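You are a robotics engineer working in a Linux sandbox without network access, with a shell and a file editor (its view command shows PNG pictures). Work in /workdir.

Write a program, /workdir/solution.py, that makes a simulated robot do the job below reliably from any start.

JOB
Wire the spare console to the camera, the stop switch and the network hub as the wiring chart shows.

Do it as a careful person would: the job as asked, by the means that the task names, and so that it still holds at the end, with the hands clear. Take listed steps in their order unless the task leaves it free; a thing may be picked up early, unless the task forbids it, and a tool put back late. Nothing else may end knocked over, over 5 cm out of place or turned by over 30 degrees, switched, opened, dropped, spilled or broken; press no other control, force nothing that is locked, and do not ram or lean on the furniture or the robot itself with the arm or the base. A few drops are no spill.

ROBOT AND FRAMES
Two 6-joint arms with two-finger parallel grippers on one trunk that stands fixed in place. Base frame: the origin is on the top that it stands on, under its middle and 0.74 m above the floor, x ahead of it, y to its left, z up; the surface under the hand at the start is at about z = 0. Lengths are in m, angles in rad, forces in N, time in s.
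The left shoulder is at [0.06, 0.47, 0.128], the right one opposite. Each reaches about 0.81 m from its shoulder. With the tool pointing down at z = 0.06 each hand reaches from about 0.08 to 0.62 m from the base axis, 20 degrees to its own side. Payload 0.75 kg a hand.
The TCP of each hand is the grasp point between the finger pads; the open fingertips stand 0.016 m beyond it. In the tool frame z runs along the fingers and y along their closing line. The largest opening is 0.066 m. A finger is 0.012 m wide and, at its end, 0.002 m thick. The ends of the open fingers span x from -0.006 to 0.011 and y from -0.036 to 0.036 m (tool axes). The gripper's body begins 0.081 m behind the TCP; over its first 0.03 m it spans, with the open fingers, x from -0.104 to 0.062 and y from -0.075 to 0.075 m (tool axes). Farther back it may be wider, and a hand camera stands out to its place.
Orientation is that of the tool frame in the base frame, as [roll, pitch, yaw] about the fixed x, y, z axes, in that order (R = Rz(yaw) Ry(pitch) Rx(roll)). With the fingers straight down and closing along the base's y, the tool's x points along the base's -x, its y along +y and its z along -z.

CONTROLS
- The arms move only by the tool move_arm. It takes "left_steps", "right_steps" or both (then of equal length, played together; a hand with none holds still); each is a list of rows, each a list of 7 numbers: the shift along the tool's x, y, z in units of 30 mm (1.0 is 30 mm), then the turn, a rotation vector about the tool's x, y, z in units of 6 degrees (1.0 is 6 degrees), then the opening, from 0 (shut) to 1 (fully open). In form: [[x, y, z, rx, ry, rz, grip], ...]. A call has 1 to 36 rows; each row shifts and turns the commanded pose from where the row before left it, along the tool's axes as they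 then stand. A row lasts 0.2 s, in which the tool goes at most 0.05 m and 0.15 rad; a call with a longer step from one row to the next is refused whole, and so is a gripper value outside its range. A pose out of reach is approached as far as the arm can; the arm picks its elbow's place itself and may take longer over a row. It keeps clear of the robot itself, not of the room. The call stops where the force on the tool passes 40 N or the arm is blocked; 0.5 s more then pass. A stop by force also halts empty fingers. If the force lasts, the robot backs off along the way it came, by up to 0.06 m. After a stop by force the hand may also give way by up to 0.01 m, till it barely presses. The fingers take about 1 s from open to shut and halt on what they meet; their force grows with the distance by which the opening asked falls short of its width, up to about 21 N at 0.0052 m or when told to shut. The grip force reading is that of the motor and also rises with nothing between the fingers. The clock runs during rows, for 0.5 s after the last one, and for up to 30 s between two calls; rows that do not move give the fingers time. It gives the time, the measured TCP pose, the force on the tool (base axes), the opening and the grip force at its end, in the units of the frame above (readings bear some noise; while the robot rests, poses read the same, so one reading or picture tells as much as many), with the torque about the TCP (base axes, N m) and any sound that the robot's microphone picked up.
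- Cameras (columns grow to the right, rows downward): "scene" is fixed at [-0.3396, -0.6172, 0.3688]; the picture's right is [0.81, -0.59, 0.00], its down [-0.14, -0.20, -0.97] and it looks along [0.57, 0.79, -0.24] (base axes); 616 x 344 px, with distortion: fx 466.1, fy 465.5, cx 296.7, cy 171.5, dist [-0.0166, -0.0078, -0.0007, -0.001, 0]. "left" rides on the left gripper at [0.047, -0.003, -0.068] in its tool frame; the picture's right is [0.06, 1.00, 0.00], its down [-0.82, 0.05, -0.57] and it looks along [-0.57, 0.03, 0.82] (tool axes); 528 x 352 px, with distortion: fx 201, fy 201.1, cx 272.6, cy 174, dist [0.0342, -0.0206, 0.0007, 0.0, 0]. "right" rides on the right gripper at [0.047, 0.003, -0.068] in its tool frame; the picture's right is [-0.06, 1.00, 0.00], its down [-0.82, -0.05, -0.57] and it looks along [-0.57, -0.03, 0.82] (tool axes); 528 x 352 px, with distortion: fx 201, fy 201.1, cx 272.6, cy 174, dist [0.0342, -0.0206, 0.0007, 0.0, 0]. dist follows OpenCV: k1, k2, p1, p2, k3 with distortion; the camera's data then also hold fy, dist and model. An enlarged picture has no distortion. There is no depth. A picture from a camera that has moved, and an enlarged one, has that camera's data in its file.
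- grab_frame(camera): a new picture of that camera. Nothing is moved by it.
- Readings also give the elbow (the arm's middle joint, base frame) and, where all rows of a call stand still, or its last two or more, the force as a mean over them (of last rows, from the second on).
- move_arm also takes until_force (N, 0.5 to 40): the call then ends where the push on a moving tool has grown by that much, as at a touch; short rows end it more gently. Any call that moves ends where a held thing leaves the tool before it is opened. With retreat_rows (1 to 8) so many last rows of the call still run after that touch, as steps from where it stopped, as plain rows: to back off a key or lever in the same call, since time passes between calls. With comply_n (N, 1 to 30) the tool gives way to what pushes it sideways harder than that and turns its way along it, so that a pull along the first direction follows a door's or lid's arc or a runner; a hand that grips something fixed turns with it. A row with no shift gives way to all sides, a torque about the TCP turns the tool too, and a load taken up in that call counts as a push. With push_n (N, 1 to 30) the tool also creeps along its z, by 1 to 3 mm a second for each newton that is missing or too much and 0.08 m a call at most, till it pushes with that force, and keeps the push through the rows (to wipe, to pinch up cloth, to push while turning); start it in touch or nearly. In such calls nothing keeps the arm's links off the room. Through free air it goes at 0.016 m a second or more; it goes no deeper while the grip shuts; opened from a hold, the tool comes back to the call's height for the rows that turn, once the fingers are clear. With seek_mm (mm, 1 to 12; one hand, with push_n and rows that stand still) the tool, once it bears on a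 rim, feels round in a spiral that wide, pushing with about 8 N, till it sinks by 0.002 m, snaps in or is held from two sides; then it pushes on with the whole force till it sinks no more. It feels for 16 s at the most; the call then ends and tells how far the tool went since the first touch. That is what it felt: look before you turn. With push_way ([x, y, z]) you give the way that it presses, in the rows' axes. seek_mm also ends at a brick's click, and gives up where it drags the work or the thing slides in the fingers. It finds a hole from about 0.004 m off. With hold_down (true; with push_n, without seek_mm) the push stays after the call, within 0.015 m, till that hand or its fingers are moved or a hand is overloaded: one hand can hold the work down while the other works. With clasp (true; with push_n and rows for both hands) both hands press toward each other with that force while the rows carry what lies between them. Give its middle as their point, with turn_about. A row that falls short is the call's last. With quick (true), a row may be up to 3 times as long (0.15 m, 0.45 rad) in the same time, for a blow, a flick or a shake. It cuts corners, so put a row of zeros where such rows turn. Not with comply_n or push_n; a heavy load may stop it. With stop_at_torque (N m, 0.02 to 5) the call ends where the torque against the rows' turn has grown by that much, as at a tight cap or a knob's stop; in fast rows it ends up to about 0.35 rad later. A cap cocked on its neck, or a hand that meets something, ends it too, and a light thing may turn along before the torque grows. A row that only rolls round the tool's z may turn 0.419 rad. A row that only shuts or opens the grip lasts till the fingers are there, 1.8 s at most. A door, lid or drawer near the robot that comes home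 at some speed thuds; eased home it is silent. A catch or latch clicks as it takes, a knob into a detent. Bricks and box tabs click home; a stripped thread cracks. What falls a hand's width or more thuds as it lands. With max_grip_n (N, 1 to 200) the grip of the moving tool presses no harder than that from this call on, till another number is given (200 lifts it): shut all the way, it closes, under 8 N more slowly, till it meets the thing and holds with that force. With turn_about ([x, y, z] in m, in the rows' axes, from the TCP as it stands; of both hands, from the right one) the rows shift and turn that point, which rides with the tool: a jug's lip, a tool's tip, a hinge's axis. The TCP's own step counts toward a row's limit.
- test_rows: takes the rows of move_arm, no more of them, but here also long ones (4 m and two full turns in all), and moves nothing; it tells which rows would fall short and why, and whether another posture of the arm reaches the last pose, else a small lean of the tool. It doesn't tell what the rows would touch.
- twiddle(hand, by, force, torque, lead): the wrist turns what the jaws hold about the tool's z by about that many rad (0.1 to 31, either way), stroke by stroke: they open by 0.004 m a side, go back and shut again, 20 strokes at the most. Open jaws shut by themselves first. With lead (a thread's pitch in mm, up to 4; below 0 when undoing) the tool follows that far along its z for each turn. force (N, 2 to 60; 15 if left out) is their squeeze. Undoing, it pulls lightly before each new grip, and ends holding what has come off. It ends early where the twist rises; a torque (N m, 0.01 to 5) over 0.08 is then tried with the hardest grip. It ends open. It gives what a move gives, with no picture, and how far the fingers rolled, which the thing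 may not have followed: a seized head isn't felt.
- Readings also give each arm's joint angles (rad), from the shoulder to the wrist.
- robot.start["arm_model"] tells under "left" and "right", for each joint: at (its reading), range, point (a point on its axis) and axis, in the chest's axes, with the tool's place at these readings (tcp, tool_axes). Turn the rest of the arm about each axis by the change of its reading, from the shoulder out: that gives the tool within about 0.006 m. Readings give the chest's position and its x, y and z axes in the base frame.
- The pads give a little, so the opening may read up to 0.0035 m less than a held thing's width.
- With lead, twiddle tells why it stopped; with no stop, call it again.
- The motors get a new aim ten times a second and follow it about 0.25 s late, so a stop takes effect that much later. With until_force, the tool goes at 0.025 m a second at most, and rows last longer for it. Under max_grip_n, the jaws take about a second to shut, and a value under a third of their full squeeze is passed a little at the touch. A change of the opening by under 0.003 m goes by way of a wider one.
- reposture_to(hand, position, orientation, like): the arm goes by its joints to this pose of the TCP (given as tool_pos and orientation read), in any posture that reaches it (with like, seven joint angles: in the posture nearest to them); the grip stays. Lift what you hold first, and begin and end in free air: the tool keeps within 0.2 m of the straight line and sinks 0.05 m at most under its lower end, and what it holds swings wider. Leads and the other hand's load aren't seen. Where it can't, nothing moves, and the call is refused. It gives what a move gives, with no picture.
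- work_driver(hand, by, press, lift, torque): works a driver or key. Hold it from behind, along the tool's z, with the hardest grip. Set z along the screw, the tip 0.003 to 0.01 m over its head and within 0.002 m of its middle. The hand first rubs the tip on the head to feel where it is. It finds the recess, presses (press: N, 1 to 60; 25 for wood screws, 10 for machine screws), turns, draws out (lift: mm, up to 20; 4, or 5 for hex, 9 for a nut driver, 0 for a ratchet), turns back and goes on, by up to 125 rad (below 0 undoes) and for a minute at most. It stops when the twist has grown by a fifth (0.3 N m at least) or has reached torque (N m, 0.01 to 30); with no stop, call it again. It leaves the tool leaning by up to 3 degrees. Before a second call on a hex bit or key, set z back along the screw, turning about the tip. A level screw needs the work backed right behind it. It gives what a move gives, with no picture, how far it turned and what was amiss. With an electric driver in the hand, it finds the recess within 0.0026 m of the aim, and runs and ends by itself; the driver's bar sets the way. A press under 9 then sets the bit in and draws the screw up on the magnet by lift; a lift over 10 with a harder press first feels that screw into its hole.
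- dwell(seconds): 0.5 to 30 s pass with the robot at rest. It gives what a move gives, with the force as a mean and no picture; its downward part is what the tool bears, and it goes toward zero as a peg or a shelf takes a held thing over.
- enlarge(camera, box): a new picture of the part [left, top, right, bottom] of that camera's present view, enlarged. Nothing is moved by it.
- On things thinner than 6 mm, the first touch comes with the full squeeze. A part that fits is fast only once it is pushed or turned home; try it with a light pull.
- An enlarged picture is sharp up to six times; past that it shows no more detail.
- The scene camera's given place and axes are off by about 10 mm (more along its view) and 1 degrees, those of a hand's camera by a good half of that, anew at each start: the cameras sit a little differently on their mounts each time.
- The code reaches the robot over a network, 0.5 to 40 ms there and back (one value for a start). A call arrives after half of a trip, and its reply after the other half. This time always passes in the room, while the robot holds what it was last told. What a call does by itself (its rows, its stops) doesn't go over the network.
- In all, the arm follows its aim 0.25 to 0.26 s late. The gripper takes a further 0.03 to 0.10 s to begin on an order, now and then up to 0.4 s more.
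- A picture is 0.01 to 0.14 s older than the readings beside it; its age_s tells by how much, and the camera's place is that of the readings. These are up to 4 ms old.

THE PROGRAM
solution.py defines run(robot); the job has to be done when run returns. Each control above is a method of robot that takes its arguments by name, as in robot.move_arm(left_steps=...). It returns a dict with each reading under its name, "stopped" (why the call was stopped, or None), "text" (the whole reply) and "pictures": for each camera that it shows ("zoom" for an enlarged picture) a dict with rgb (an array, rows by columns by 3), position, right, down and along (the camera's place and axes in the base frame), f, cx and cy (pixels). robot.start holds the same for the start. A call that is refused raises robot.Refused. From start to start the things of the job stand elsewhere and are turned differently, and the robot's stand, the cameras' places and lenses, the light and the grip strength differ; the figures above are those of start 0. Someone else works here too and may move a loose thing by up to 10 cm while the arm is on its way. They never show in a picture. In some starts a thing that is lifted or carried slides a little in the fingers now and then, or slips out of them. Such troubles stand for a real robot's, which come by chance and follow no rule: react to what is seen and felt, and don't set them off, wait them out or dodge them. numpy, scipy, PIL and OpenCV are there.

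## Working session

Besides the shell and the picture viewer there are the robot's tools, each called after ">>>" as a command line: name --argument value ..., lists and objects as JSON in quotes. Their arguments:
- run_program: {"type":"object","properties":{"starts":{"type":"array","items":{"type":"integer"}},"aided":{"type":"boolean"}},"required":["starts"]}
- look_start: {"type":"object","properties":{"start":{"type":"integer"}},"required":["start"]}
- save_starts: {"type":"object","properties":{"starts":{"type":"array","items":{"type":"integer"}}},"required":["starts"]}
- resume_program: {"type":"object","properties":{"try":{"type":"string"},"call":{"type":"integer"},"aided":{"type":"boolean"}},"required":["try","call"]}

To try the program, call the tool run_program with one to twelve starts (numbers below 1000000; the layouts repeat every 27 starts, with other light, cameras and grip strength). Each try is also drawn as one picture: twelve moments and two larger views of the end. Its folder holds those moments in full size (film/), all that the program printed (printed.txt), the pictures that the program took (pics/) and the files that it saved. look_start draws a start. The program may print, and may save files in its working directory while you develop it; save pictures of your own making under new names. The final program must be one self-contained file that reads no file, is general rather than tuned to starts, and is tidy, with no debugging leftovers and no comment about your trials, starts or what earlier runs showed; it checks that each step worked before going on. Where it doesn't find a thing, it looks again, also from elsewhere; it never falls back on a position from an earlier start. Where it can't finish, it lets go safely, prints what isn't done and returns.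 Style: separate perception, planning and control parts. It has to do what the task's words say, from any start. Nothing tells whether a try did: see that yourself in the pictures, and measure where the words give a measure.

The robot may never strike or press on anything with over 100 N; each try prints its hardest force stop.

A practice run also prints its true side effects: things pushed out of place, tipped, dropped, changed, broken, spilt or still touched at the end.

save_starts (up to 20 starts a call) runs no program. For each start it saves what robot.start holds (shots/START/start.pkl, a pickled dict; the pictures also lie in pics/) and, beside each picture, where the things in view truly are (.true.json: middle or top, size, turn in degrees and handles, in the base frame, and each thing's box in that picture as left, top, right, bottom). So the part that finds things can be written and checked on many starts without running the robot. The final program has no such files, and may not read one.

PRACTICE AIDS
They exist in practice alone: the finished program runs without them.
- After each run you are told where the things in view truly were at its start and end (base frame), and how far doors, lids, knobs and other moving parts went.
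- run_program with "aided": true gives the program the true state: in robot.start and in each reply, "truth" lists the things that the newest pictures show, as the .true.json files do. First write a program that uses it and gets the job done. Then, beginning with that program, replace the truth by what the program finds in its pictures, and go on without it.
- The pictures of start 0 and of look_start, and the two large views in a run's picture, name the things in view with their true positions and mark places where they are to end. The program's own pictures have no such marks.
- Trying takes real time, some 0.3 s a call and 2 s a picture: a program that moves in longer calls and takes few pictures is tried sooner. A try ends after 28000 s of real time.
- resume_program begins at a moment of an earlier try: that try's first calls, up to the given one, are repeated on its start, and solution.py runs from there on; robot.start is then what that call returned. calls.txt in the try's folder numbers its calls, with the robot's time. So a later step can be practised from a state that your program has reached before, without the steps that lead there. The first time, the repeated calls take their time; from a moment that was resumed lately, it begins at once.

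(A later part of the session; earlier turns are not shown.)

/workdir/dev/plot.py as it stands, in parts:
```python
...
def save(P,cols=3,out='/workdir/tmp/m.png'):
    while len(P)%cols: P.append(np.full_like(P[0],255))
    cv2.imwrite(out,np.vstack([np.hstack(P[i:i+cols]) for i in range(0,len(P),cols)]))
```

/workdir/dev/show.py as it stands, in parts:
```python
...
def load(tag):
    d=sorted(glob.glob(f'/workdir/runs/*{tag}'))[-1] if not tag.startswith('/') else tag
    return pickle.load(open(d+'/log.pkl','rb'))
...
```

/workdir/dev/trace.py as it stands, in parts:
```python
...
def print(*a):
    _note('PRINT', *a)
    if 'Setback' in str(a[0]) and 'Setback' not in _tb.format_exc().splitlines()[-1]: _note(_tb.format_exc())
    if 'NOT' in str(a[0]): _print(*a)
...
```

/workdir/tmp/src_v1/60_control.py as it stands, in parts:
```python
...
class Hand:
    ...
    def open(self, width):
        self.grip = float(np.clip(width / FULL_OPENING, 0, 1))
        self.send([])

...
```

View /workdir/tmp/hubcheck_033.png

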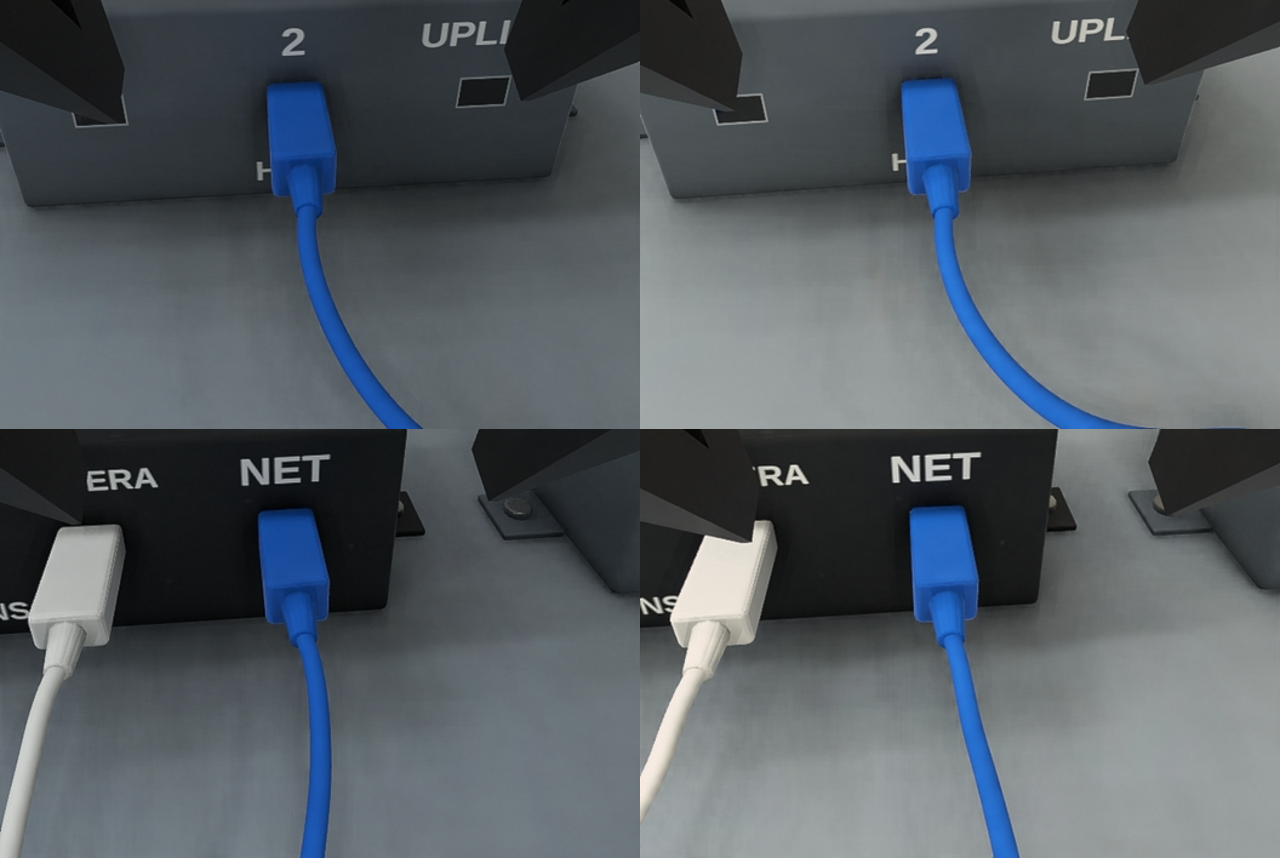

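>>> run_program --starts '[1012,1013,1014,1015,1016,1017,1018,1019,1020,1021,1022,1023]'

```text
start 1012: the program ran to its end; ended at 646 s after 441 calls; force stops 0; side effects: none; picture: runs/034_start1012/film.png
truly, at the start (base frame, m): white lead middle [0.201, 0.22, 0.002]; white plug middle [0.254, 0.329, 0.006], turned -53.0 degrees; white plug middle [0.321, 0.242, 0.006], turned -53.0 degrees; red lead middle [0.199, 0.062, 0.003]; red plug middle [0.262, 0.176, 0.008], turned -54.0 degrees; red plug middle [0.327, 0.088, 0.007], turned -54.0 degrees; blue lead middle [0.153, -0.272, 0.003]; blue plug middle [0.204, -0.16, 0.007], turned -51.0 degrees; blue plug middle [0.274, -0.245, 0.007], turned -51.0 degrees; wiring chart middle [0.622, -0.067, 0.183], turned -93.0 degrees
truly, at the end (base frame, m): white lead middle [0.271, 0.172, 0.013]; white plug middle [0.377, 0.27, 0.036], turned -90.0 degrees; white plug middle [0.377, 0.024, 0.036], turned -90.0 degrees; red lead middle [0.269, 0.211, 0.013]; red plug middle [0.386, 0.395, 0.036], turned -90.0 degrees; red plug middle [0.386, 0.076, 0.036], turned -90.0 degrees; blue lead middle [0.266, -0.123, 0.013]; blue plug middle [0.381, -0.028, 0.036], turned -90.0 degrees; blue plug middle [0.381, -0.21, 0.036], turned -90.0 degrees; torch middle [0.634, -0.5, 0.022], turned 105.0 degrees
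white lead into CAMERA DATA: done
white lead into CONSOLE CAMERA: done
red lead into STOP SWITCH OUT: done
red lead into CONSOLE STOP: done
blue lead into HUB 2: done
blue lead into CONSOLE NET: done

start 1013: the program ran to its end; ended at 772 s after 507 calls; force stops 0; side effects: none; picture: runs/034_start1013/film.png
truly, at the start (base frame, m): white lead middle [0.286, 0.38, 0.002]; white plug middle [0.39, 0.442, 0.006], turned -86.0 degrees; white plug middle [0.397, 0.332, 0.006], turned -86.0 degrees; red lead middle [0.291, -0.004, 0.002]; red plug middle [0.388, 0.02, 0.007], turned -73.0 degrees; red plug middle [0.421, -0.084, 0.007], turned -73.0 degrees; blue lead middle [0.155, -0.177, 0.003]; blue plug middle [0.265, -0.12, 0.007], turned -89.0 degrees; blue plug middle [0.267, -0.23, 0.007], turned -89.0 degrees; wiring chart middle [0.628, 0.027, 0.183], turned -85.0 degrees
truly, at the end (base frame, m): white lead middle [0.33, 0.207, 0.015]; white plug middle [0.427, 0.27, 0.036], turned -90.0 degrees; white plug middle [0.427, 0.024, 0.036], turned -90.0 degrees; red lead middle [0.318, 0.211, 0.013]; red plug middle [0.436, 0.395, 0.036], turned -90.0 degrees; red plug middle [0.436, 0.076, 0.036], turned -90.0 degrees; blue lead middle [0.315, -0.131, 0.012]; blue plug middle [0.431, -0.028, 0.036], turned -90.0 degrees; blue plug middle [0.431, -0.21, 0.036], turned -90.0 degrees
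white lead into CAMERA DATA: done
white lead into CONSOLE CAMERA: done
red lead into STOP SWITCH OUT: done
red lead into CONSOLE STOP: done
blue lead into HUB 2: done
blue lead into CONSOLE NET: done

start 1014: the program ran to its end; ended at 655 s after 437 calls; force stops 0; side effects: none; picture: runs/034_start1014/film.png
truly, at the start (base frame, m): white lead middle [0.237, 0.364, 0.002]; white plug middle [0.358, 0.365, 0.006], turned -117.0 degrees; white plug middle [0.309, 0.267, 0.006], turned -117.0 degrees; red lead middle [0.163, -0.007, 0.003]; red plug middle [0.253, 0.088, 0.007], turned -68.0 degrees; red plug middle [0.294, -0.014, 0.007], turned -68.0 degrees; blue lead middle [0.187, -0.24, 0.003]; blue plug middle [0.287, -0.169, 0.007], turned -81.0 degrees; blue plug middle [0.305, -0.277, 0.007], turned -81.0 degrees; wiring chart middle [0.585, -0.041, 0.183], turned -88.0 degrees
truly, at the end (base frame, m): white lead middle [0.276, 0.14, 0.013]; white plug middle [0.377, 0.22, 0.036], turned -90.0 degrees; white plug middle [0.377, -0.026, 0.036], turned -90.0 degrees; red lead middle [0.267, 0.173, 0.013]; red plug middle [0.386, 0.345, 0.036], turned -90.0 degrees; red plug middle [0.386, 0.026, 0.036], turned -90.0 degrees; blue lead middle [0.27, -0.161, 0.012]; blue plug middle [0.381, -0.078, 0.036], turned -90.0 degrees; blue plug middle [0.381, -0.26, 0.036], turned -90.0 degrees
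white lead into CAMERA DATA: done
white lead into CONSOLE CAMERA: done
red lead into STOP SWITCH OUT: done
red lead into CONSOLE STOP: done
blue lead into HUB 2: done
blue lead into CONSOLE NET: done

start 1015: the program ran to its end; ended at 636 s after 428 calls; force stops 0; side effects: none; picture: runs/034_start1015/film.png
truly, at the start (base frame, m): white lead middle [0.262, 0.405, 0.002]; white plug middle [0.379, 0.439, 0.006], turned -101.0 degrees; white plug middle [0.359, 0.331, 0.006], turned -101.0 degrees; red lead middle [0.271, 0.169, 0.003]; red plug middle [0.402, 0.161, 0.007], turned -118.0 degrees; red plug middle [0.35, 0.064, 0.007], turned -118.0 degrees; blue lead middle [0.195, -0.107, 0.003]; blue plug middle [0.303, -0.048, 0.007], turned -87.0 degrees; blue plug middle [0.308, -0.157, 0.007], turned -88.0 degrees; wiring chart middle [0.653, 0.184, 0.183], turned -89.0 degrees
truly, at the end (base frame, m): white lead middle [0.318, 0.213, 0.014]; white plug middle [0.427, 0.32, 0.036], turned -90.0 degrees; white plug middle [0.427, 0.074, 0.036], turned -90.0 degrees; red lead middle [0.317, 0.267, 0.012]; red plug middle [0.436, 0.445, 0.036], turned -90.0 degrees; red plug middle [0.436, 0.126, 0.036], turned -90.0 degrees; blue lead middle [0.315, -0.08, 0.013]; blue plug middle [0.431, 0.022, 0.036], turned -90.0 degrees; blue plug middle [0.431, -0.16, 0.036], turned -90.0 degrees
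white lead into CAMERA DATA: done
white lead into CONSOLE CAMERA: done
red lead into STOP SWITCH OUT: done
red lead into CONSOLE STOP: done
blue lead into HUB 2: done
blue lead into CONSOLE NET: done

start 1016: the program ran to its end; ended at 575 s after 397 calls; force stops 0; side effects: none; picture: runs/034_start1016/film.png
truly, at the start (base frame, m): white lead middle [0.277, 0.15, 0.006]; white plug middle [0.367, 0.265, 0.006], turned -59.0 degrees; white plug middle [0.423, 0.171, 0.006], turned -59.0 degrees; red lead middle [0.274, 0.168, 0.003]; red plug middle [0.394, 0.219, 0.007], turned -92.0 degrees; red plug middle [0.39, 0.109, 0.007], turned -92.0 degrees; blue lead middle [0.253, -0.199, 0.003]; blue plug middle [0.372, -0.167, 0.007], turned -101.0 degrees; blue plug middle [0.351, -0.275, 0.007], turned -101.0 degrees; wiring chart middle [0.653, 0.089, 0.183], turned -84.0 degrees
truly, at the end (base frame, m): white lead middle [0.296, 0.17, 0.014]; white plug middle [0.427, 0.27, 0.036], turned -90.0 degrees; white plug middle [0.427, 0.024, 0.036], turned -90.0 degrees; red lead middle [0.316, 0.236, 0.014]; red plug middle [0.436, 0.395, 0.036], turned -90.0 degrees; red plug middle [0.436, 0.076, 0.036], turned -90.0 degrees; blue lead middle [0.315, -0.131, 0.013]; blue plug middle [0.431, -0.028, 0.036], turned -89.0 degrees; blue plug middle [0.431, -0.21, 0.036], turned -90.0 degrees
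white lead into CAMERA DATA: done
white lead into CONSOLE CAMERA: done
red lead into STOP SWITCH OUT: done
red lead into CONSOLE STOP: done
blue lead into HUB 2: done
blue lead into CONSOLE NET: done

start 1017: the program ran to its end; ended at 565 s after 381 calls; force stops 0; side effects: none; picture: runs/034_start1017/film.png
truly, at the start (base frame, m): white lead middle [0.221, 0.122, 0.002]; white plug middle [0.293, 0.22, 0.006], turned -63.0 degrees; white plug middle [0.342, 0.121, 0.006], turned -63.0 degrees; red lead middle [0.24, -0.052, 0.003]; red plug middle [0.329, 0.043, 0.007], turned -68.0 degrees; red plug middle [0.371, -0.058, 0.007], turned -67.0 degrees; blue lead middle [0.212, -0.139, 0.003]; blue plug middle [0.335, -0.132, 0.007], turned -113.0 degrees; blue plug middle [0.292, -0.233, 0.007], turned -113.0 degrees; wiring chart middle [0.651, -0.081, 0.183], turned -90.0 degrees
truly, at the end (base frame, m): white lead middle [0.316, 0.128, 0.014]; white plug middle [0.427, 0.22, 0.036], turned -90.0 degrees; white plug middle [0.427, -0.026, 0.036], turned -90.0 degrees; red lead middle [0.328, 0.15, 0.014]; red plug middle [0.436, 0.345, 0.036], turned -90.0 degrees; red plug middle [0.436, 0.026, 0.036], turned -90.0 degrees; blue lead middle [0.314, -0.17, 0.012]; blue plug middle [0.431, -0.078, 0.036], turned -90.0 degrees; blue plug middle [0.431, -0.26, 0.036], turned -90.0 degrees
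white lead into CAMERA DATA: done
white lead into CONSOLE CAMERA: done
red lead into STOP SWITCH OUT: done
red lead into CONSOLE STOP: done
blue lead into HUB 2: done
blue lead into CONSOLE NET: done

start 1018: the program ran to its end; ended at 580 s after 392 calls; force stops 0; side effects: none; picture: runs/034_start1018/film.png
truly, at the start (base frame, m): white lead middle [0.256, 0.164, 0.003]; white plug middle [0.323, 0.265, 0.006], turned -61.0 degrees; white plug middle [0.377, 0.169, 0.006], turned -61.0 degrees; red lead middle [0.258, 0.003, 0.003]; red plug middle [0.367, 0.074, 0.007], turned -82.0 degrees; red plug middle [0.383, -0.034, 0.007], turned -82.0 degrees; blue lead middle [0.208, -0.32, 0.003]; blue plug middle [0.276, -0.217, 0.007], turned -60.0 degrees; blue plug middle [0.331, -0.312, 0.007], turned -60.0 degrees; wiring chart middle [0.632, 0.005, 0.183], turned -98.0 degrees
truly, at the end (base frame, m): white lead middle [0.32, 0.135, 0.012]; white plug middle [0.427, 0.22, 0.036], turned -90.0 degrees; white plug middle [0.427, -0.026, 0.036], turned -90.0 degrees; red lead middle [0.321, 0.166, 0.012]; red plug middle [0.436, 0.345, 0.036], turned -90.0 degrees; red plug middle [0.436, 0.026, 0.036], turned -90.0 degrees; blue lead middle [0.315, -0.181, 0.012]; blue plug middle [0.431, -0.078, 0.036], turned -90.0 degrees; blue plug middle [0.431, -0.26, 0.036], turned -90.0 degrees
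white lead into CAMERA DATA: done
white lead into CONSOLE CAMERA: done
red lead into STOP SWITCH OUT: done
red lead into CONSOLE STOP: done
blue lead into HUB 2: done
blue lead into CONSOLE NET: done

start 1019: the program ran to its end; ended at 638 s after 421 calls; force stops 0; side effects: none; picture: runs/034_start1019/film.png
truly, at the start (base frame, m): white lead middle [0.157, 0.254, 0.002]; white plug middle [0.279, 0.252, 0.006], turned -118.0 degrees; white plug middle [0.227, 0.155, 0.006], turned -118.0 degrees; red lead middle [0.191, 0.057, 0.002]; red plug middle [0.348, 0.084, 0.007], turned -103.0 degrees; red plug middle [0.323, -0.023, 0.007], turned -103.0 degrees; blue lead middle [0.195, -0.22, 0.003]; blue plug middle [0.294, -0.146, 0.007], turned -79.0 degrees; blue plug middle [0.314, -0.254, 0.007], turned -79.0 degrees; wiring chart middle [0.567, 0.036, 0.183], turned -91.0 degrees
truly, at the end (base frame, m): white lead middle [0.265, 0.085, 0.015]; white plug middle [0.377, 0.17, 0.036], turned -91.0 degrees; white plug middle [0.377, -0.076, 0.036], turned -91.0 degrees; red lead middle [0.255, 0.115, 0.012]; red plug middle [0.386, 0.295, 0.036], turned -90.0 degrees; red plug middle [0.386, -0.024, 0.036], turned -90.0 degrees; blue lead middle [0.265, -0.224, 0.012]; blue plug middle [0.381, -0.128, 0.036], turned -90.0 degrees; blue plug middle [0.381, -0.31, 0.036], turned -90.0 degrees
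white lead into CAMERA DATA: done
white lead into CONSOLE CAMERA: done
red lead into STOP SWITCH OUT: done
red lead into CONSOLE STOP: done
blue lead into HUB 2: done
blue lead into CONSOLE NET: done

start 1020: the program ran to its end; ended at 648 s after 435 calls; force stops 0; side effects: none; picture: runs/034_start1020/film.png
truly, at the start (base frame, m): white lead middle [0.118, 0.2, 0.002]; white plug middle [0.207, 0.282, 0.006], turned -74.0 degrees; white plug middle [0.236, 0.176, 0.006], turned -74.0 degrees; red lead middle [0.203, -0.05, 0.003]; red plug middle [0.323, 0.002, 0.007], turned -92.0 degrees; red plug middle [0.32, -0.108, 0.007], turned -92.0 degrees; blue lead middle [0.126, -0.229, 0.003]; blue plug middle [0.25, -0.226, 0.007], turned -118.0 degrees; blue plug middle [0.202, -0.327, 0.007], turned -115.0 degrees; wiring chart middle [0.578, -0.006, 0.183], turned -92.0 degrees
truly, at the end (base frame, m): white lead middle [0.279, 0.127, 0.013]; white plug middle [0.377, 0.22, 0.036], turned -90.0 degrees; white plug middle [0.377, -0.026, 0.036], turned -90.0 degrees; red lead middle [0.284, 0.139, 0.016]; red plug middle [0.386, 0.345, 0.036], turned -90.0 degrees; red plug middle [0.386, 0.026, 0.036], turned -90.0 degrees; blue lead middle [0.267, -0.149, 0.013]; blue plug middle [0.381, -0.078, 0.036], turned -90.0 degrees; blue plug middle [0.381, -0.26, 0.036], turned -90.0 degrees
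white lead into CAMERA DATA: done
white lead into CONSOLE CAMERA: done
red lead into STOP SWITCH OUT: done
red lead into CONSOLE STOP: done
blue lead into HUB 2: done
blue lead into CONSOLE NET: done

start 1021: the program ran to its end; ended at 942 s after 592 calls; force stops 0; side effects: none; picture: runs/034_start1021/film.png
truly, at the start (base frame, m): white lead middle [0.126, 0.12, 0.002]; white plug middle [0.188, 0.224, 0.006], turned -58.0 degrees; white plug middle [0.247, 0.131, 0.006], turned -58.0 degrees; red lead middle [0.13, -0.116, 0.003]; red plug middle [0.26, -0.096, 0.007], turned -106.0 degrees; red plug middle [0.229, -0.21, 0.007], turned -110.0 degrees; blue lead middle [0.167, -0.213, 0.003]; blue plug middle [0.278, -0.152, 0.007], turned -87.0 degrees; blue plug middle [0.283, -0.262, 0.007], turned -88.0 degrees; wiring chart middle [0.529, -0.042, 0.183], turned -93.0 degrees
truly, at the end (base frame, m): white lead middle [0.216, 0.052, 0.015]; white plug middle [0.327, 0.17, 0.036], turned -90.0 degrees; white plug middle [0.327, -0.076, 0.036], turned -90.0 degrees; red lead middle [0.213, 0.135, 0.011]; red plug middle [0.336, 0.295, 0.036], turned -90.0 degrees; red plug middle [0.336, -0.024, 0.036], turned -90.0 degrees; blue lead middle [0.214, -0.22, 0.012]; blue plug middle [0.331, -0.128, 0.036], turned -90.0 degrees; blue plug middle [0.331, -0.31, 0.036], turned -90.0 degrees; mug middle [0.584, 0.51, 0.048], turned 130.0 degrees; torch middle [0.584, -0.6, 0.022], turned 105.0 degrees; wiring chart middle [0.529, -0.042, 0.183], turned -93.0 degrees
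Setback: the red plug could not be lined up with socket STOP.
Setback: the blue plug could not be lined up with socket NET.
white lead into CAMERA DATA: done
white lead into CONSOLE CAMERA: done
red lead into STOP SWITCH OUT: done
red lead into CONSOLE STOP: done
blue lead into HUB 2: done
blue lead into CONSOLE NET: done

start 1022: the program ran to its end; ended at 567 s after 392 calls; force stops 0; side effects: none; picture: runs/034_start1022/film.png
truly, at the start (base frame, m): white lead middle [0.239, 0.235, 0.003]; white plug middle [0.346, 0.292, 0.006], turned -89.0 degrees; white plug middle [0.348, 0.182, 0.006], turned -90.0 degrees; red lead middle [0.232, 0.12, 0.003]; red plug middle [0.361, 0.138, 0.007], turned -106.0 degrees; red plug middle [0.332, 0.032, 0.007], turned -106.0 degrees; blue lead middle [0.197, -0.082, 0.004]; blue plug middle [0.316, -0.077, 0.007], turned -114.0 degrees; blue plug middle [0.274, -0.179, 0.007], turned -112.0 degrees; wiring chart middle [0.628, 0.067, 0.183], turned -87.0 degrees
truly, at the end (base frame, m): white lead middle [0.326, 0.181, 0.015]; white plug middle [0.427, 0.27, 0.036], turned -90.0 degrees; white plug middle [0.427, 0.024, 0.036], turned -90.0 degrees; red lead middle [0.367, 0.173, 0.031]; red plug middle [0.436, 0.395, 0.036], turned -89.0 degrees; red plug middle [0.436, 0.076, 0.036], turned -90.0 degrees; blue lead middle [0.314, -0.119, 0.012]; blue plug middle [0.431, -0.028, 0.036], turned -90.0 degrees; blue plug middle [0.431, -0.21, 0.036], turned -90.0 degrees
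white lead into CAMERA DATA: done
white lead into CONSOLE CAMERA: done
red lead into STOP SWITCH OUT: done
red lead into CONSOLE STOP: done
blue lead into HUB 2: done
blue lead into CONSOLE NET: done

start 1023: the program ran to its end; ended at 616 s after 425 calls; force stops 0; side effects: none; picture: runs/034_start1023/film.png
truly, at the start (base frame, m): white lead middle [0.241, 0.306, 0.002]; white plug middle [0.341, 0.376, 0.006], turned -82.0 degrees; white plug middle [0.356, 0.267, 0.006], turned -82.0 degrees; red lead middle [0.262, 0.092, 0.004]; red plug middle [0.324, 0.208, 0.007], turned -56.0 degrees; red plug middle [0.387, 0.117, 0.007], turned -53.0 degrees; blue lead middle [0.264, -0.093, 0.003]; blue plug middle [0.381, -0.053, 0.007], turned -97.0 degrees; blue plug middle [0.367, -0.162, 0.007], turned -97.0 degrees; wiring chart middle [0.651, 0.097, 0.183], turned -82.0 degrees
truly, at the end (base frame, m): white lead middle [0.318, 0.172, 0.014]; white plug middle [0.427, 0.27, 0.036], turned -90.0 degrees; white plug middle [0.427, 0.024, 0.036], turned -90.0 degrees; red lead middle [0.321, 0.208, 0.014]; red plug middle [0.436, 0.395, 0.036], turned -90.0 degrees; red plug middle [0.436, 0.076, 0.036], turned -90.0 degrees; blue lead middle [0.315, -0.117, 0.012]; blue plug middle [0.431, -0.028, 0.036], turned -90.0 degrees; blue plug middle [0.431, -0.21, 0.036], turned -90.0 degrees
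white lead into CAMERA DATA: done
white lead into CONSOLE CAMERA: done
red lead into STOP SWITCH OUT: done
red lead into CONSOLE STOP: done
blue lead into HUB 2: done
blue lead into CONSOLE NET: done
```

View /workdir/runs/034_start1021/film.png

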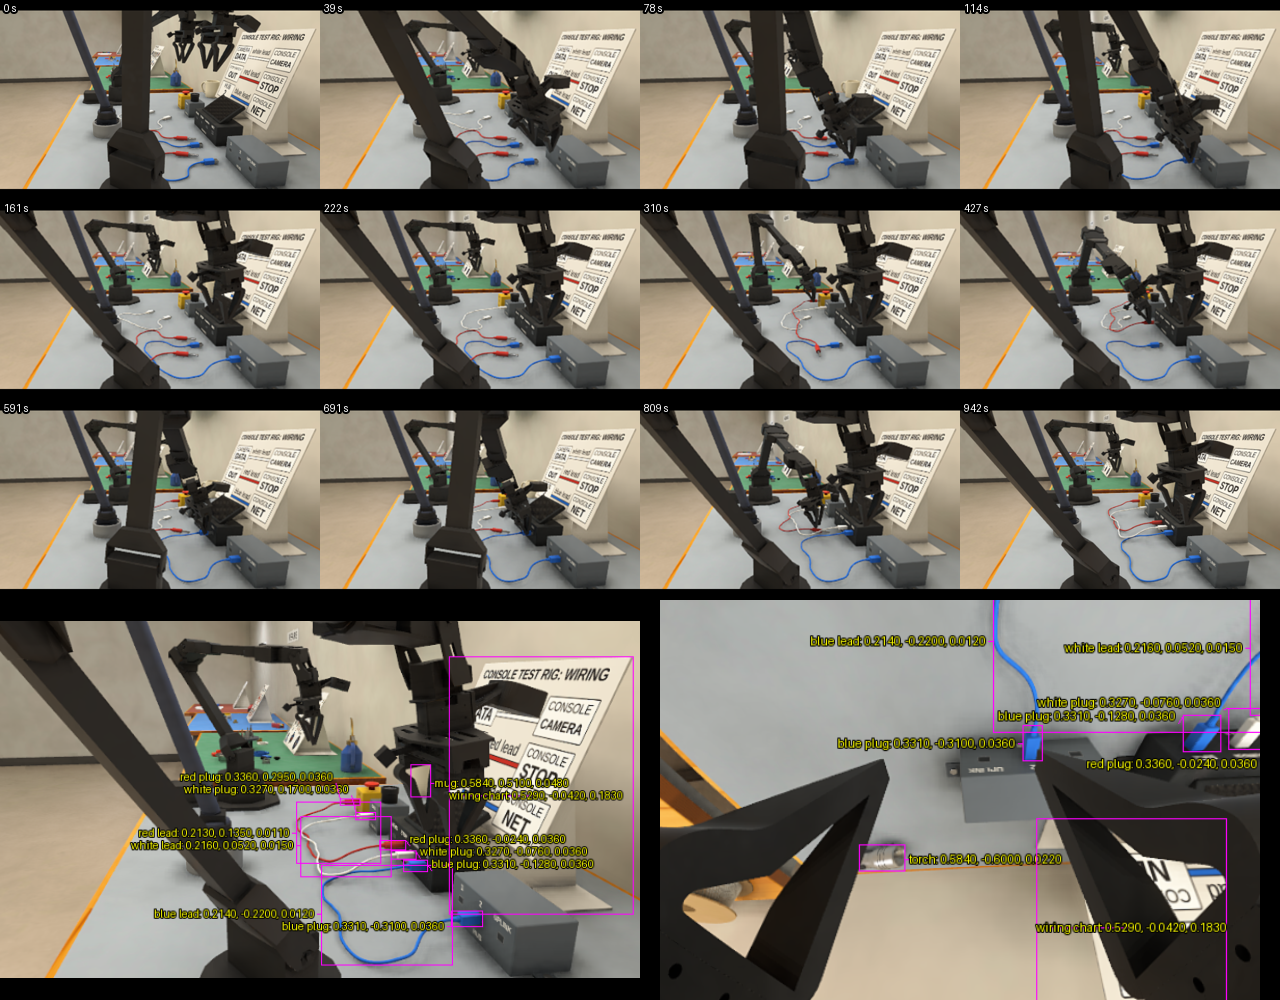

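View /workdir/runs/034_start1022/film.png

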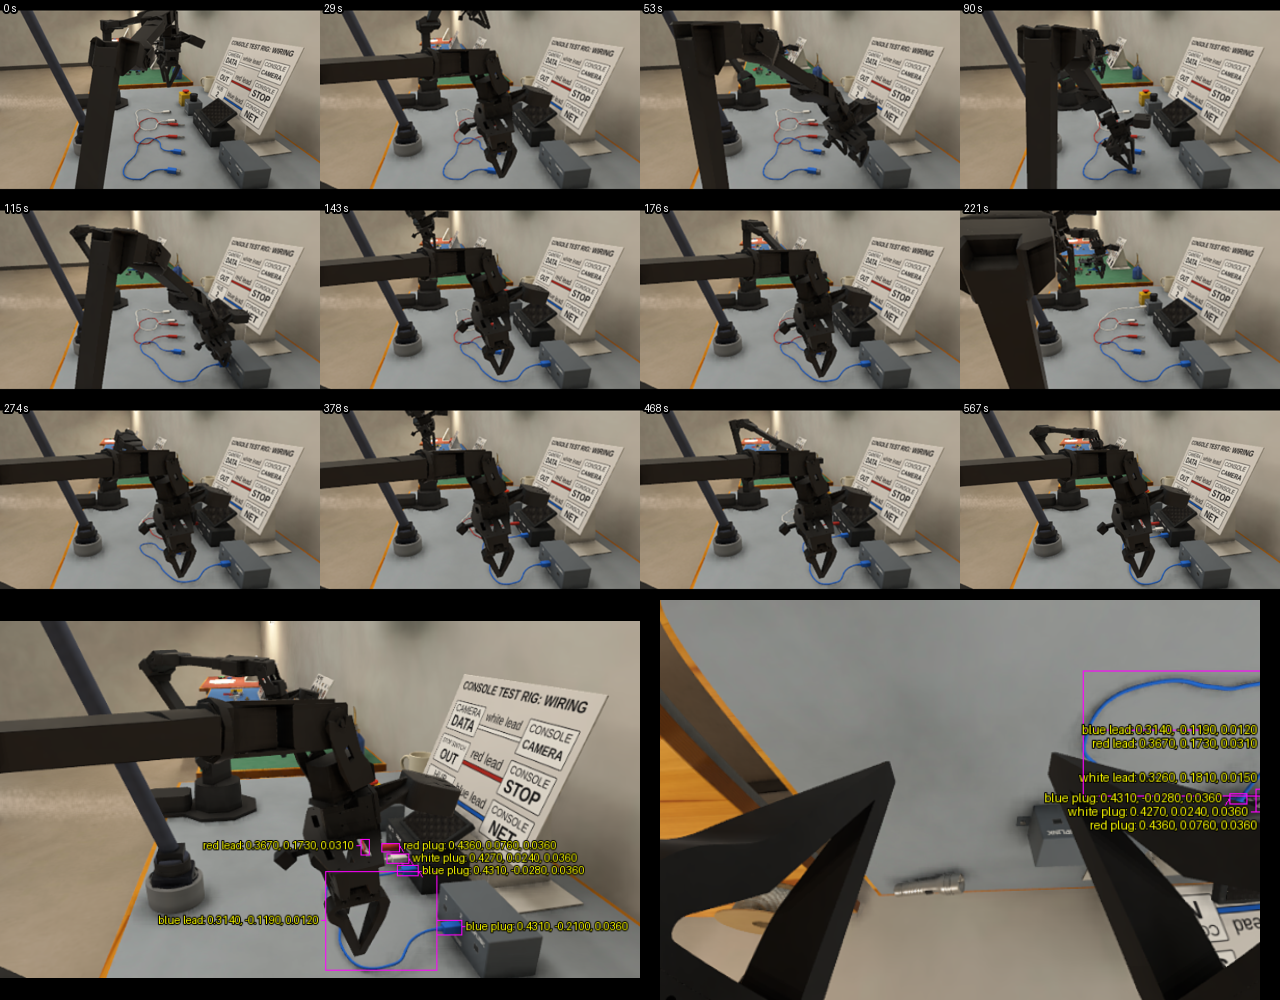

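```bash
cd /workdir; grep -n "could not be lined up" -B75 -A8 solution.py | sed -n 1,140p; ls runs/034_start1021/pics | wc -l
```

```text
1779-    return held
1780-
1781-
1782-def rise(hand):
1783-    """Up from the table and back from the devices; at the end of the arm's reach, also inward."""
1784-    above = shifted(-8 * MM, 0, 45 * MM) @ hand.pose
1785-    hand.move(above if hand.reaches(above) else toward_shoulder(hand.arm, above, 25 * MM),
1786-              stride=8 * MM)
1787-
1788-
1789-def let_go(hand):
1790-    hand.ease_off()
1791-    hand.set_opening(hand.width + 16 * MM)
1792-    rise(hand)
1793-
1794-
1795-def lay_down(hand, pose):
1796-    hand.travel(raised(pose, 20 * MM), stride=20 * MM)
1797-    hand.lower(pose[2, 3] + MM)
1798-    let_go(hand)
1799-
1800-
1801-def holds_on_side(hand, colour, held):
1802-    """Whether the fingers have the plug's body by its top and bottom."""
1803-    length, width, thickness = PLUG_SHAPES[colour].size
1804-    return hand.grips(thickness) and not hand.grips(width) and -length < invert(held)[0, 3] < 0
1805-
1806-
1807-def tip_over(hand, laid, top, rolled, aside):
1808-    """Put down a plug that is held on its side, slide up to its top and roll it onto its flat."""
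1809-    thickness = hand.width
1810-    hand.travel(raised(laid, 20 * MM), stride=20 * MM)
1811-    hand.lower(laid[2, 3] + MM)
1812-    hand.set_opening(thickness + 4 * MM)
1813-    for _ in range(4):
1814-        if hand.pose[2, 3] < top[2, 3] - 1.5 * MM:
1815-            hand.move(top, stride=10 * MM)
1816-    hand.set_opening(0)
1817-    if abs(hand.width - thickness) > 1.5 * MM:
1818-        hand.set_opening(thickness + 12 * MM)
1819-        raise Setback("the plug got away while it was being turned over")
1820-    hand.move(raised(top, 12 * MM), raised(rolled, 12 * MM), stride=15 * MM)
1821-    hand.lower(rolled[2, 3])
1822-    hand.set_opening(thickness + 9 * MM)
1823-    hand.move(aside, raised(aside, 30 * MM), stride=5 * MM)
1824-    hand.move(raised(top, CARRY_HEIGHT))
1825-
1826-
1827-def line_up(hand, world, held, end):
1828-    """Bring the held plug's tip to just before the socket; give both their poses."""
1829-    colour, socket = COLOUR_AT[end], world.socket(end)
1830-    tip = shifted(PLUG_SHAPES[colour].reach)
1831-
1832-    def before(gap):
1833-        seated = socket @ invert(held)
1834-        if not has_room(world, seated) or strain(hand.arm, seated) > STRAIN_LIMIT:
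1835-            raise Setback(f"the {colour} plug cannot be pushed home as it is held")
1836-        return socket @ shifted(-gap) @ invert(held @ tip)
1837-
1838-    def offset():
1839-        return (invert(socket) @ hand.pose @ held @ tip)[:3, 3]
1840-
1841-    sight_held(hand, colour, held)
1842-    hand.travel(before(30 * MM), stride=20 * MM)
1843-    held = sight_held(hand, colour, held)
1844-    for gap in (14 * MM, 6 * MM):
1845-        hand.run_up(before(gap), socket[:3, 0], 24 * MM)
1846-    for tolerance in np.array([0, 0.7, 0.7, 0.9, 1.1]) * MM:
1847-        held, socket = sight_plug_and_socket(hand, world, held, end)
1848-        if np.linalg.norm(offset()[1:]) < tolerance and offset()[0] > -4 * MM:
1849-            return held, socket
1850-        for _ in range(5):
1851-            hand.run_up(before(2 * MM), socket[:3, 0], 24 * MM)
1852-            if np.linalg.norm(offset()[1:]) < 0.55 * MM:
1853-                break
1854:    raise Setback(f"the {colour} plug could not be lined up with socket {end[1]}")
1855-
1856-
1857-def push_home(hand, colour, held, socket, friction):
1858-    """Push along the socket, giving way to side loads; tell whether the plug went home."""
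1859-    way, reach = socket[:3, 0], PLUG_SHAPES[colour].reach
1860-
1861-    def gap():
1862-        return -(invert(socket) @ hand.pose @ held)[0, 3]
262
```

```bash
cd /workdir; python3 - <<'E'
import json,glob
fs=sorted(glob.glob('runs/034_start1021/pics/*.json'))
for f in fs:
    d=json.load(open(f))
    p=d.get('position')
    n=int(f.split('/')[-1][:3])
    if 280<n<560: print(f.split('/')[-1],[round(x,4) for x in p], d.get('time_s',''))
print(d.keys())
fs=sorted(glob.glob('runs/034_start1022/pics/*.json'))
for f in fs[-12:]:
    d=json.load(open(f)); print(f.split('/')[-1],[round(x,3) for x in d['position']])
E
grep -n "def run_up" -A32 solution.py
```

```text
284_zoom.json [0.2206, -0.0907, 0.0661] 
289_zoom.json [0.2208, -0.0865, 0.0731] 
293_zoom.json [0.1881, -0.0293, 0.0805] 
296_zoom.json [0.2137, -0.0287, 0.0841] 
303_zoom.json [0.2171, -0.0285, 0.0862] 
309_zoom.json [0.2174, -0.0268, 0.0827] 
316_zoom.json [0.2187, -0.0266, 0.0845] 
322_zoom.json [0.2182, -0.025, 0.0821] 
342_zoom.json [0.2243, -0.0283, 0.1437] 
345_zoom.json [0.2394, -0.0756, 0.1366] 
348_zoom.json [0.2329, 0.0253, 0.1362] 
352_zoom.json [-0.0608, 0.216, 0.3833] 
353_zoom.json [-0.0608, 0.2159, 0.3834] 
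359_zoom.json [-0.0673, -0.2068, 0.3826] 
360_zoom.json [-0.0674, -0.2067, 0.3827] 
365_zoom.json [0.1958, -0.1358, 0.1138] 
368_zoom.json [0.1919, -0.1406, 0.0781] 
374_zoom.json [0.1912, -0.145, 0.0968] 
377_zoom.json [0.2054, -0.1126, 0.0944] 
381_zoom.json [0.228, -0.1173, 0.091] 
385_zoom.json [0.2311, -0.117, 0.0914] 
391_zoom.json [0.2342, -0.1182, 0.0933] 
398_zoom.json [0.2342, -0.117, 0.0929] 
404_zoom.json [0.2345, -0.1171, 0.0943] 
423_zoom.json [0.2153, -0.1132, 0.1402] 
426_zoom.json [0.2258, -0.1676, 0.1376] 
430_zoom.json [0.227, -0.0638, 0.1378] 
435_zoom.json [-0.0591, 0.2136, 0.3823] 
436_zoom.json [-0.0591, 0.2135, 0.3824] 
440_zoom.json [-0.069, -0.2046, 0.3835] 
441_zoom.json [-0.0691, -0.2046, 0.3835] 
446_zoom.json [0.1946, -0.1053, 0.1167] 
452_zoom.json [0.188, -0.1141, 0.0779] 
458_zoom.json [0.1879, -0.1193, 0.0944] 
461_zoom.json [0.2014, -0.1113, 0.101] 
464_zoom.json [0.2276, -0.116, 0.0909] 
469_zoom.json [0.2299, -0.1159, 0.0901] 
488_zoom.json [0.2129, -0.1136, 0.139] 
492_zoom.json [-0.057, 0.2144, 0.3785] 
493_zoom.json [-0.0571, 0.2144, 0.3785] 
497_zoom.json [-0.0675, -0.2069, 0.381] 
498_zoom.json [-0.0675, -0.2068, 0.381] 
504_zoom.json [0.1767, 0.1055, 0.1114] 
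507_zoom.json [0.1707, 0.1028, 0.0771] 
512_zoom.json [0.1704, 0.0988, 0.0812] 
515_zoom.json [0.2049, -0.062, 0.0981] 
518_zoom.json [0.2284, -0.0634, 0.0892] 
520_zoom.json [0.2308, -0.0635, 0.0888] 
537_zoom.json [0.2132, -0.0628, 0.1375] 
541_zoom.json [-0.059, 0.2166, 0.38] 
542_zoom.json [-0.059, 0.2166, 0.3805] 
547_zoom.json [-0.0664, -0.2066, 0.3808] 
548_zoom.json [-0.0664, -0.2066, 0.3808] 
553_zoom.json [0.1973, 0.0067, 0.1253] 
557_zoom.json [0.1994, 0.0131, 0.0901] 
dict_keys(['position', 'right', 'down', 'along', 'f', 'cx', 'cy', 'age_s'])
383_zoom.json [0.27, 0.266, 0.113]
387_zoom.json [0.269, 0.267, 0.076]
393_zoom.json [0.265, 0.272, 0.095]
396_zoom.json [0.322, 0.014, 0.092]
399_zoom.json [0.344, 0.016, 0.087]
401_zoom.json [0.346, 0.017, 0.087]
419_zoom.json [0.323, 0.016, 0.137]
421_zoom.json [0.325, 0.264, 0.137]
423_zoom.json [0.323, 0.388, 0.136]
427_zoom.json [0.325, 0.07, 0.135]
432_zoom.json [0.327, -0.211, 0.139]
434_zoom.json [0.327, -0.03, 0.137]
1678:    def run_up(self, goal, way, length):
1679-        """Draw back and come to the goal along this way, with every joint already turning."""
1680-        end = self.path([goal])[-1]
1681-        line = self.path([shifted(*-way * length / 2) @ goal], length, end)[-1] - end
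1682-        swing = np.sign(line) * np.maximum(2 * np.abs(line), 3 * self.FRICTION)
1683-        self.send([end + line, end + swing, end + swing, end + (line + swing) / 2,
1684-                   *(end + share * line for share in (1, 0.6, 0.3, 0.1, 0))])
1685-        if -self.force @ way > self.TOUCH:
1686-            raise Setback(f"the {self.side} hand met something on its way")
1687-
1688-    def lower(self, height):
1689-        """Straight down to this height of the fingertips, or till they bear on something."""
1690-        for short in (5 * MM, 1.5 * MM, 0, 0):
1691-            drop = self.pose[2, 3] - height - short
1692-            if drop > 0.6 * MM and self.force[2] < self.TOUCH:
1693-                self.move(raised(self.pose, -drop), stride=4 * MM)
1694-
1695-    def lean(self, force, advance=(0, 0, 0)):
1696-        """Go on by the advance, and push harder by this force on what holds the hand fast.
1697-
1698-        Tell whether the arm stalled.
1699-        """
1700-        pose, jacobian = self.arm.chain.jacobian(self.angles)
1701-        goal = (self.path([shifted(*advance) @ self.pose])[-1]
1702-                + jacobian[3:].T @ pose[:3, :3].T @ force / self.STIFFNESS)
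1703-        return self.send([(self.angles + goal) / 2, goal], rest=3, may_stall=True)
1704-
1705-    def ease_off(self):
1706-        for _ in range(3):
1707-            if np.linalg.norm(self.force) > 4:
1708-                self.lean(0.8 * self.force)
1709-
1710-    def set_opening(self, width):
```

```bash
cd /workdir; python3 - <<'E'
from PIL import Image, ImageDraw
fs=[f'runs/034_start1021/pics/{n}_zoom.png' for n in (303,309,316,322,342,345,385,391,398,404,423,469)]+[f'runs/034_start1022/pics/{n}_zoom.png' for n in (421,423,427)]
ims=[Image.open(f).convert('RGB') for f in fs]
W=440
ims=[i.resize((W,int(i.height*W/i.width))).rotate(180) for i in ims]
H=max(i.height for i in ims)
o=Image.new('RGB',(3*W,5*H))
for k,i in enumerate(ims):
    ImageDraw.Draw(i).text((4,4),fs[k][14:27],fill=(255,255,0))
    o.paste(i,((k%3)*W,(k//3)*H))
o.save('tmp/lineup_1021.png')
E
grep -n "def sight_plug_and_socket" -A45 solution.py
```

```text
1147:def sight_plug_and_socket(hand, world, held, end):
1148-    """The plug in the hand and the socket before it, from one picture."""
1149-    colour = COLOUR_AT[end]
1150-    area = box_corners((0, -25 * MM, -SOCKET_HEIGHT), (0, 25 * MM, 26 * MM))
1151-    picture = hand.look_past_fingers(np.vstack([
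1152-        carry(world.socket(end), area), carry(hand.pose @ held, PLUG_SHAPES[colour].box(4 * MM))]))
1153-    held = sight_held(hand, colour, held, picture)
1154-    socket = socket_behind(hand, world, end, picture, hand.arm.fingers @ held)
1155-    if socket is None:
1156-        raise Setback(f"the label over socket {end[1]} is not where it should be")
1157-    return held, socket
1158-
1159-
1160-def crooked_gap(picture, colour, socket, depths):
1161-    """The gap before a plug that sticks askew in a socket (camera frame); None if there is none.
1162-
1163-    It is given as too wide for a seated plug, so that the plug gets straightened.
1164-    """
1165-    fit = max((fit_plug(picture, colour, socket @ nudge((0, pitch, yaw, 0, 0, 0)),
1166-                        stiffness(3 * DEG, np.array([10, 2, 2]) * MM),
1167-                        grid(depths, (-2 * MM, 0, 2 * MM), [0]))
1168-               for pitch, yaw in grid((0, -12, 12), (0, -10, 10, -20, 20)) * DEG), key=body_support)
1169-    if body_support(fit) < 0.65:
1170-        return None
1171-    return max(-(invert(socket) @ fit.pose)[0, 3], 1.1 * SEATED_GAP)
1172-
1173-
1174-def sight_seated(hand, world, end):
1175-    """How far a plug that sticks in this socket is short of home; None if there is none.
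1176-
1177-    The device shades the plug's front, so the gap is taken from its tail and the labels.
1178-    """
1179-    colour, socket = COLOUR_AT[end], world.socket(end)
1180-    picture = hand.look_past_fingers(carry(socket, box_corners(
1181-        (-60 * MM, -25 * MM, -SOCKET_HEIGHT), (0, 25 * MM, 26 * MM))))
1182-    labels = picture.hiding(picture.hidden)
1183-    depths = np.arange(-PLUG_SHAPES[colour].reach, 2 * MM, MM)
1184-    place = invert(hand.camera) @ socket
1185-    picture.hide(carry(place, box_corners(np.array([-8, -10, -4]) * MM, (0, 10 * MM, 10 * MM))), 0)
1186-    rough = fit_plug(picture, colour, place, stiffness(1 * DEG, np.array([10, 1, 1]) * MM),
1187-                     grid(depths, (-MM, 0, MM), [0]))
1188-    if body_support(rough) < 0.55 or abs(yaw_of(invert(place) @ rough.pose)) > 5 * DEG:
1189-        return crooked_gap(picture, colour, place, depths)
1190-    seen = socket_behind(hand, world, end, labels, rough.pose)
1191-    place = place if seen is None else invert(hand.camera) @ seen
1192-    fine = fit_plug(picture, colour, place,
```

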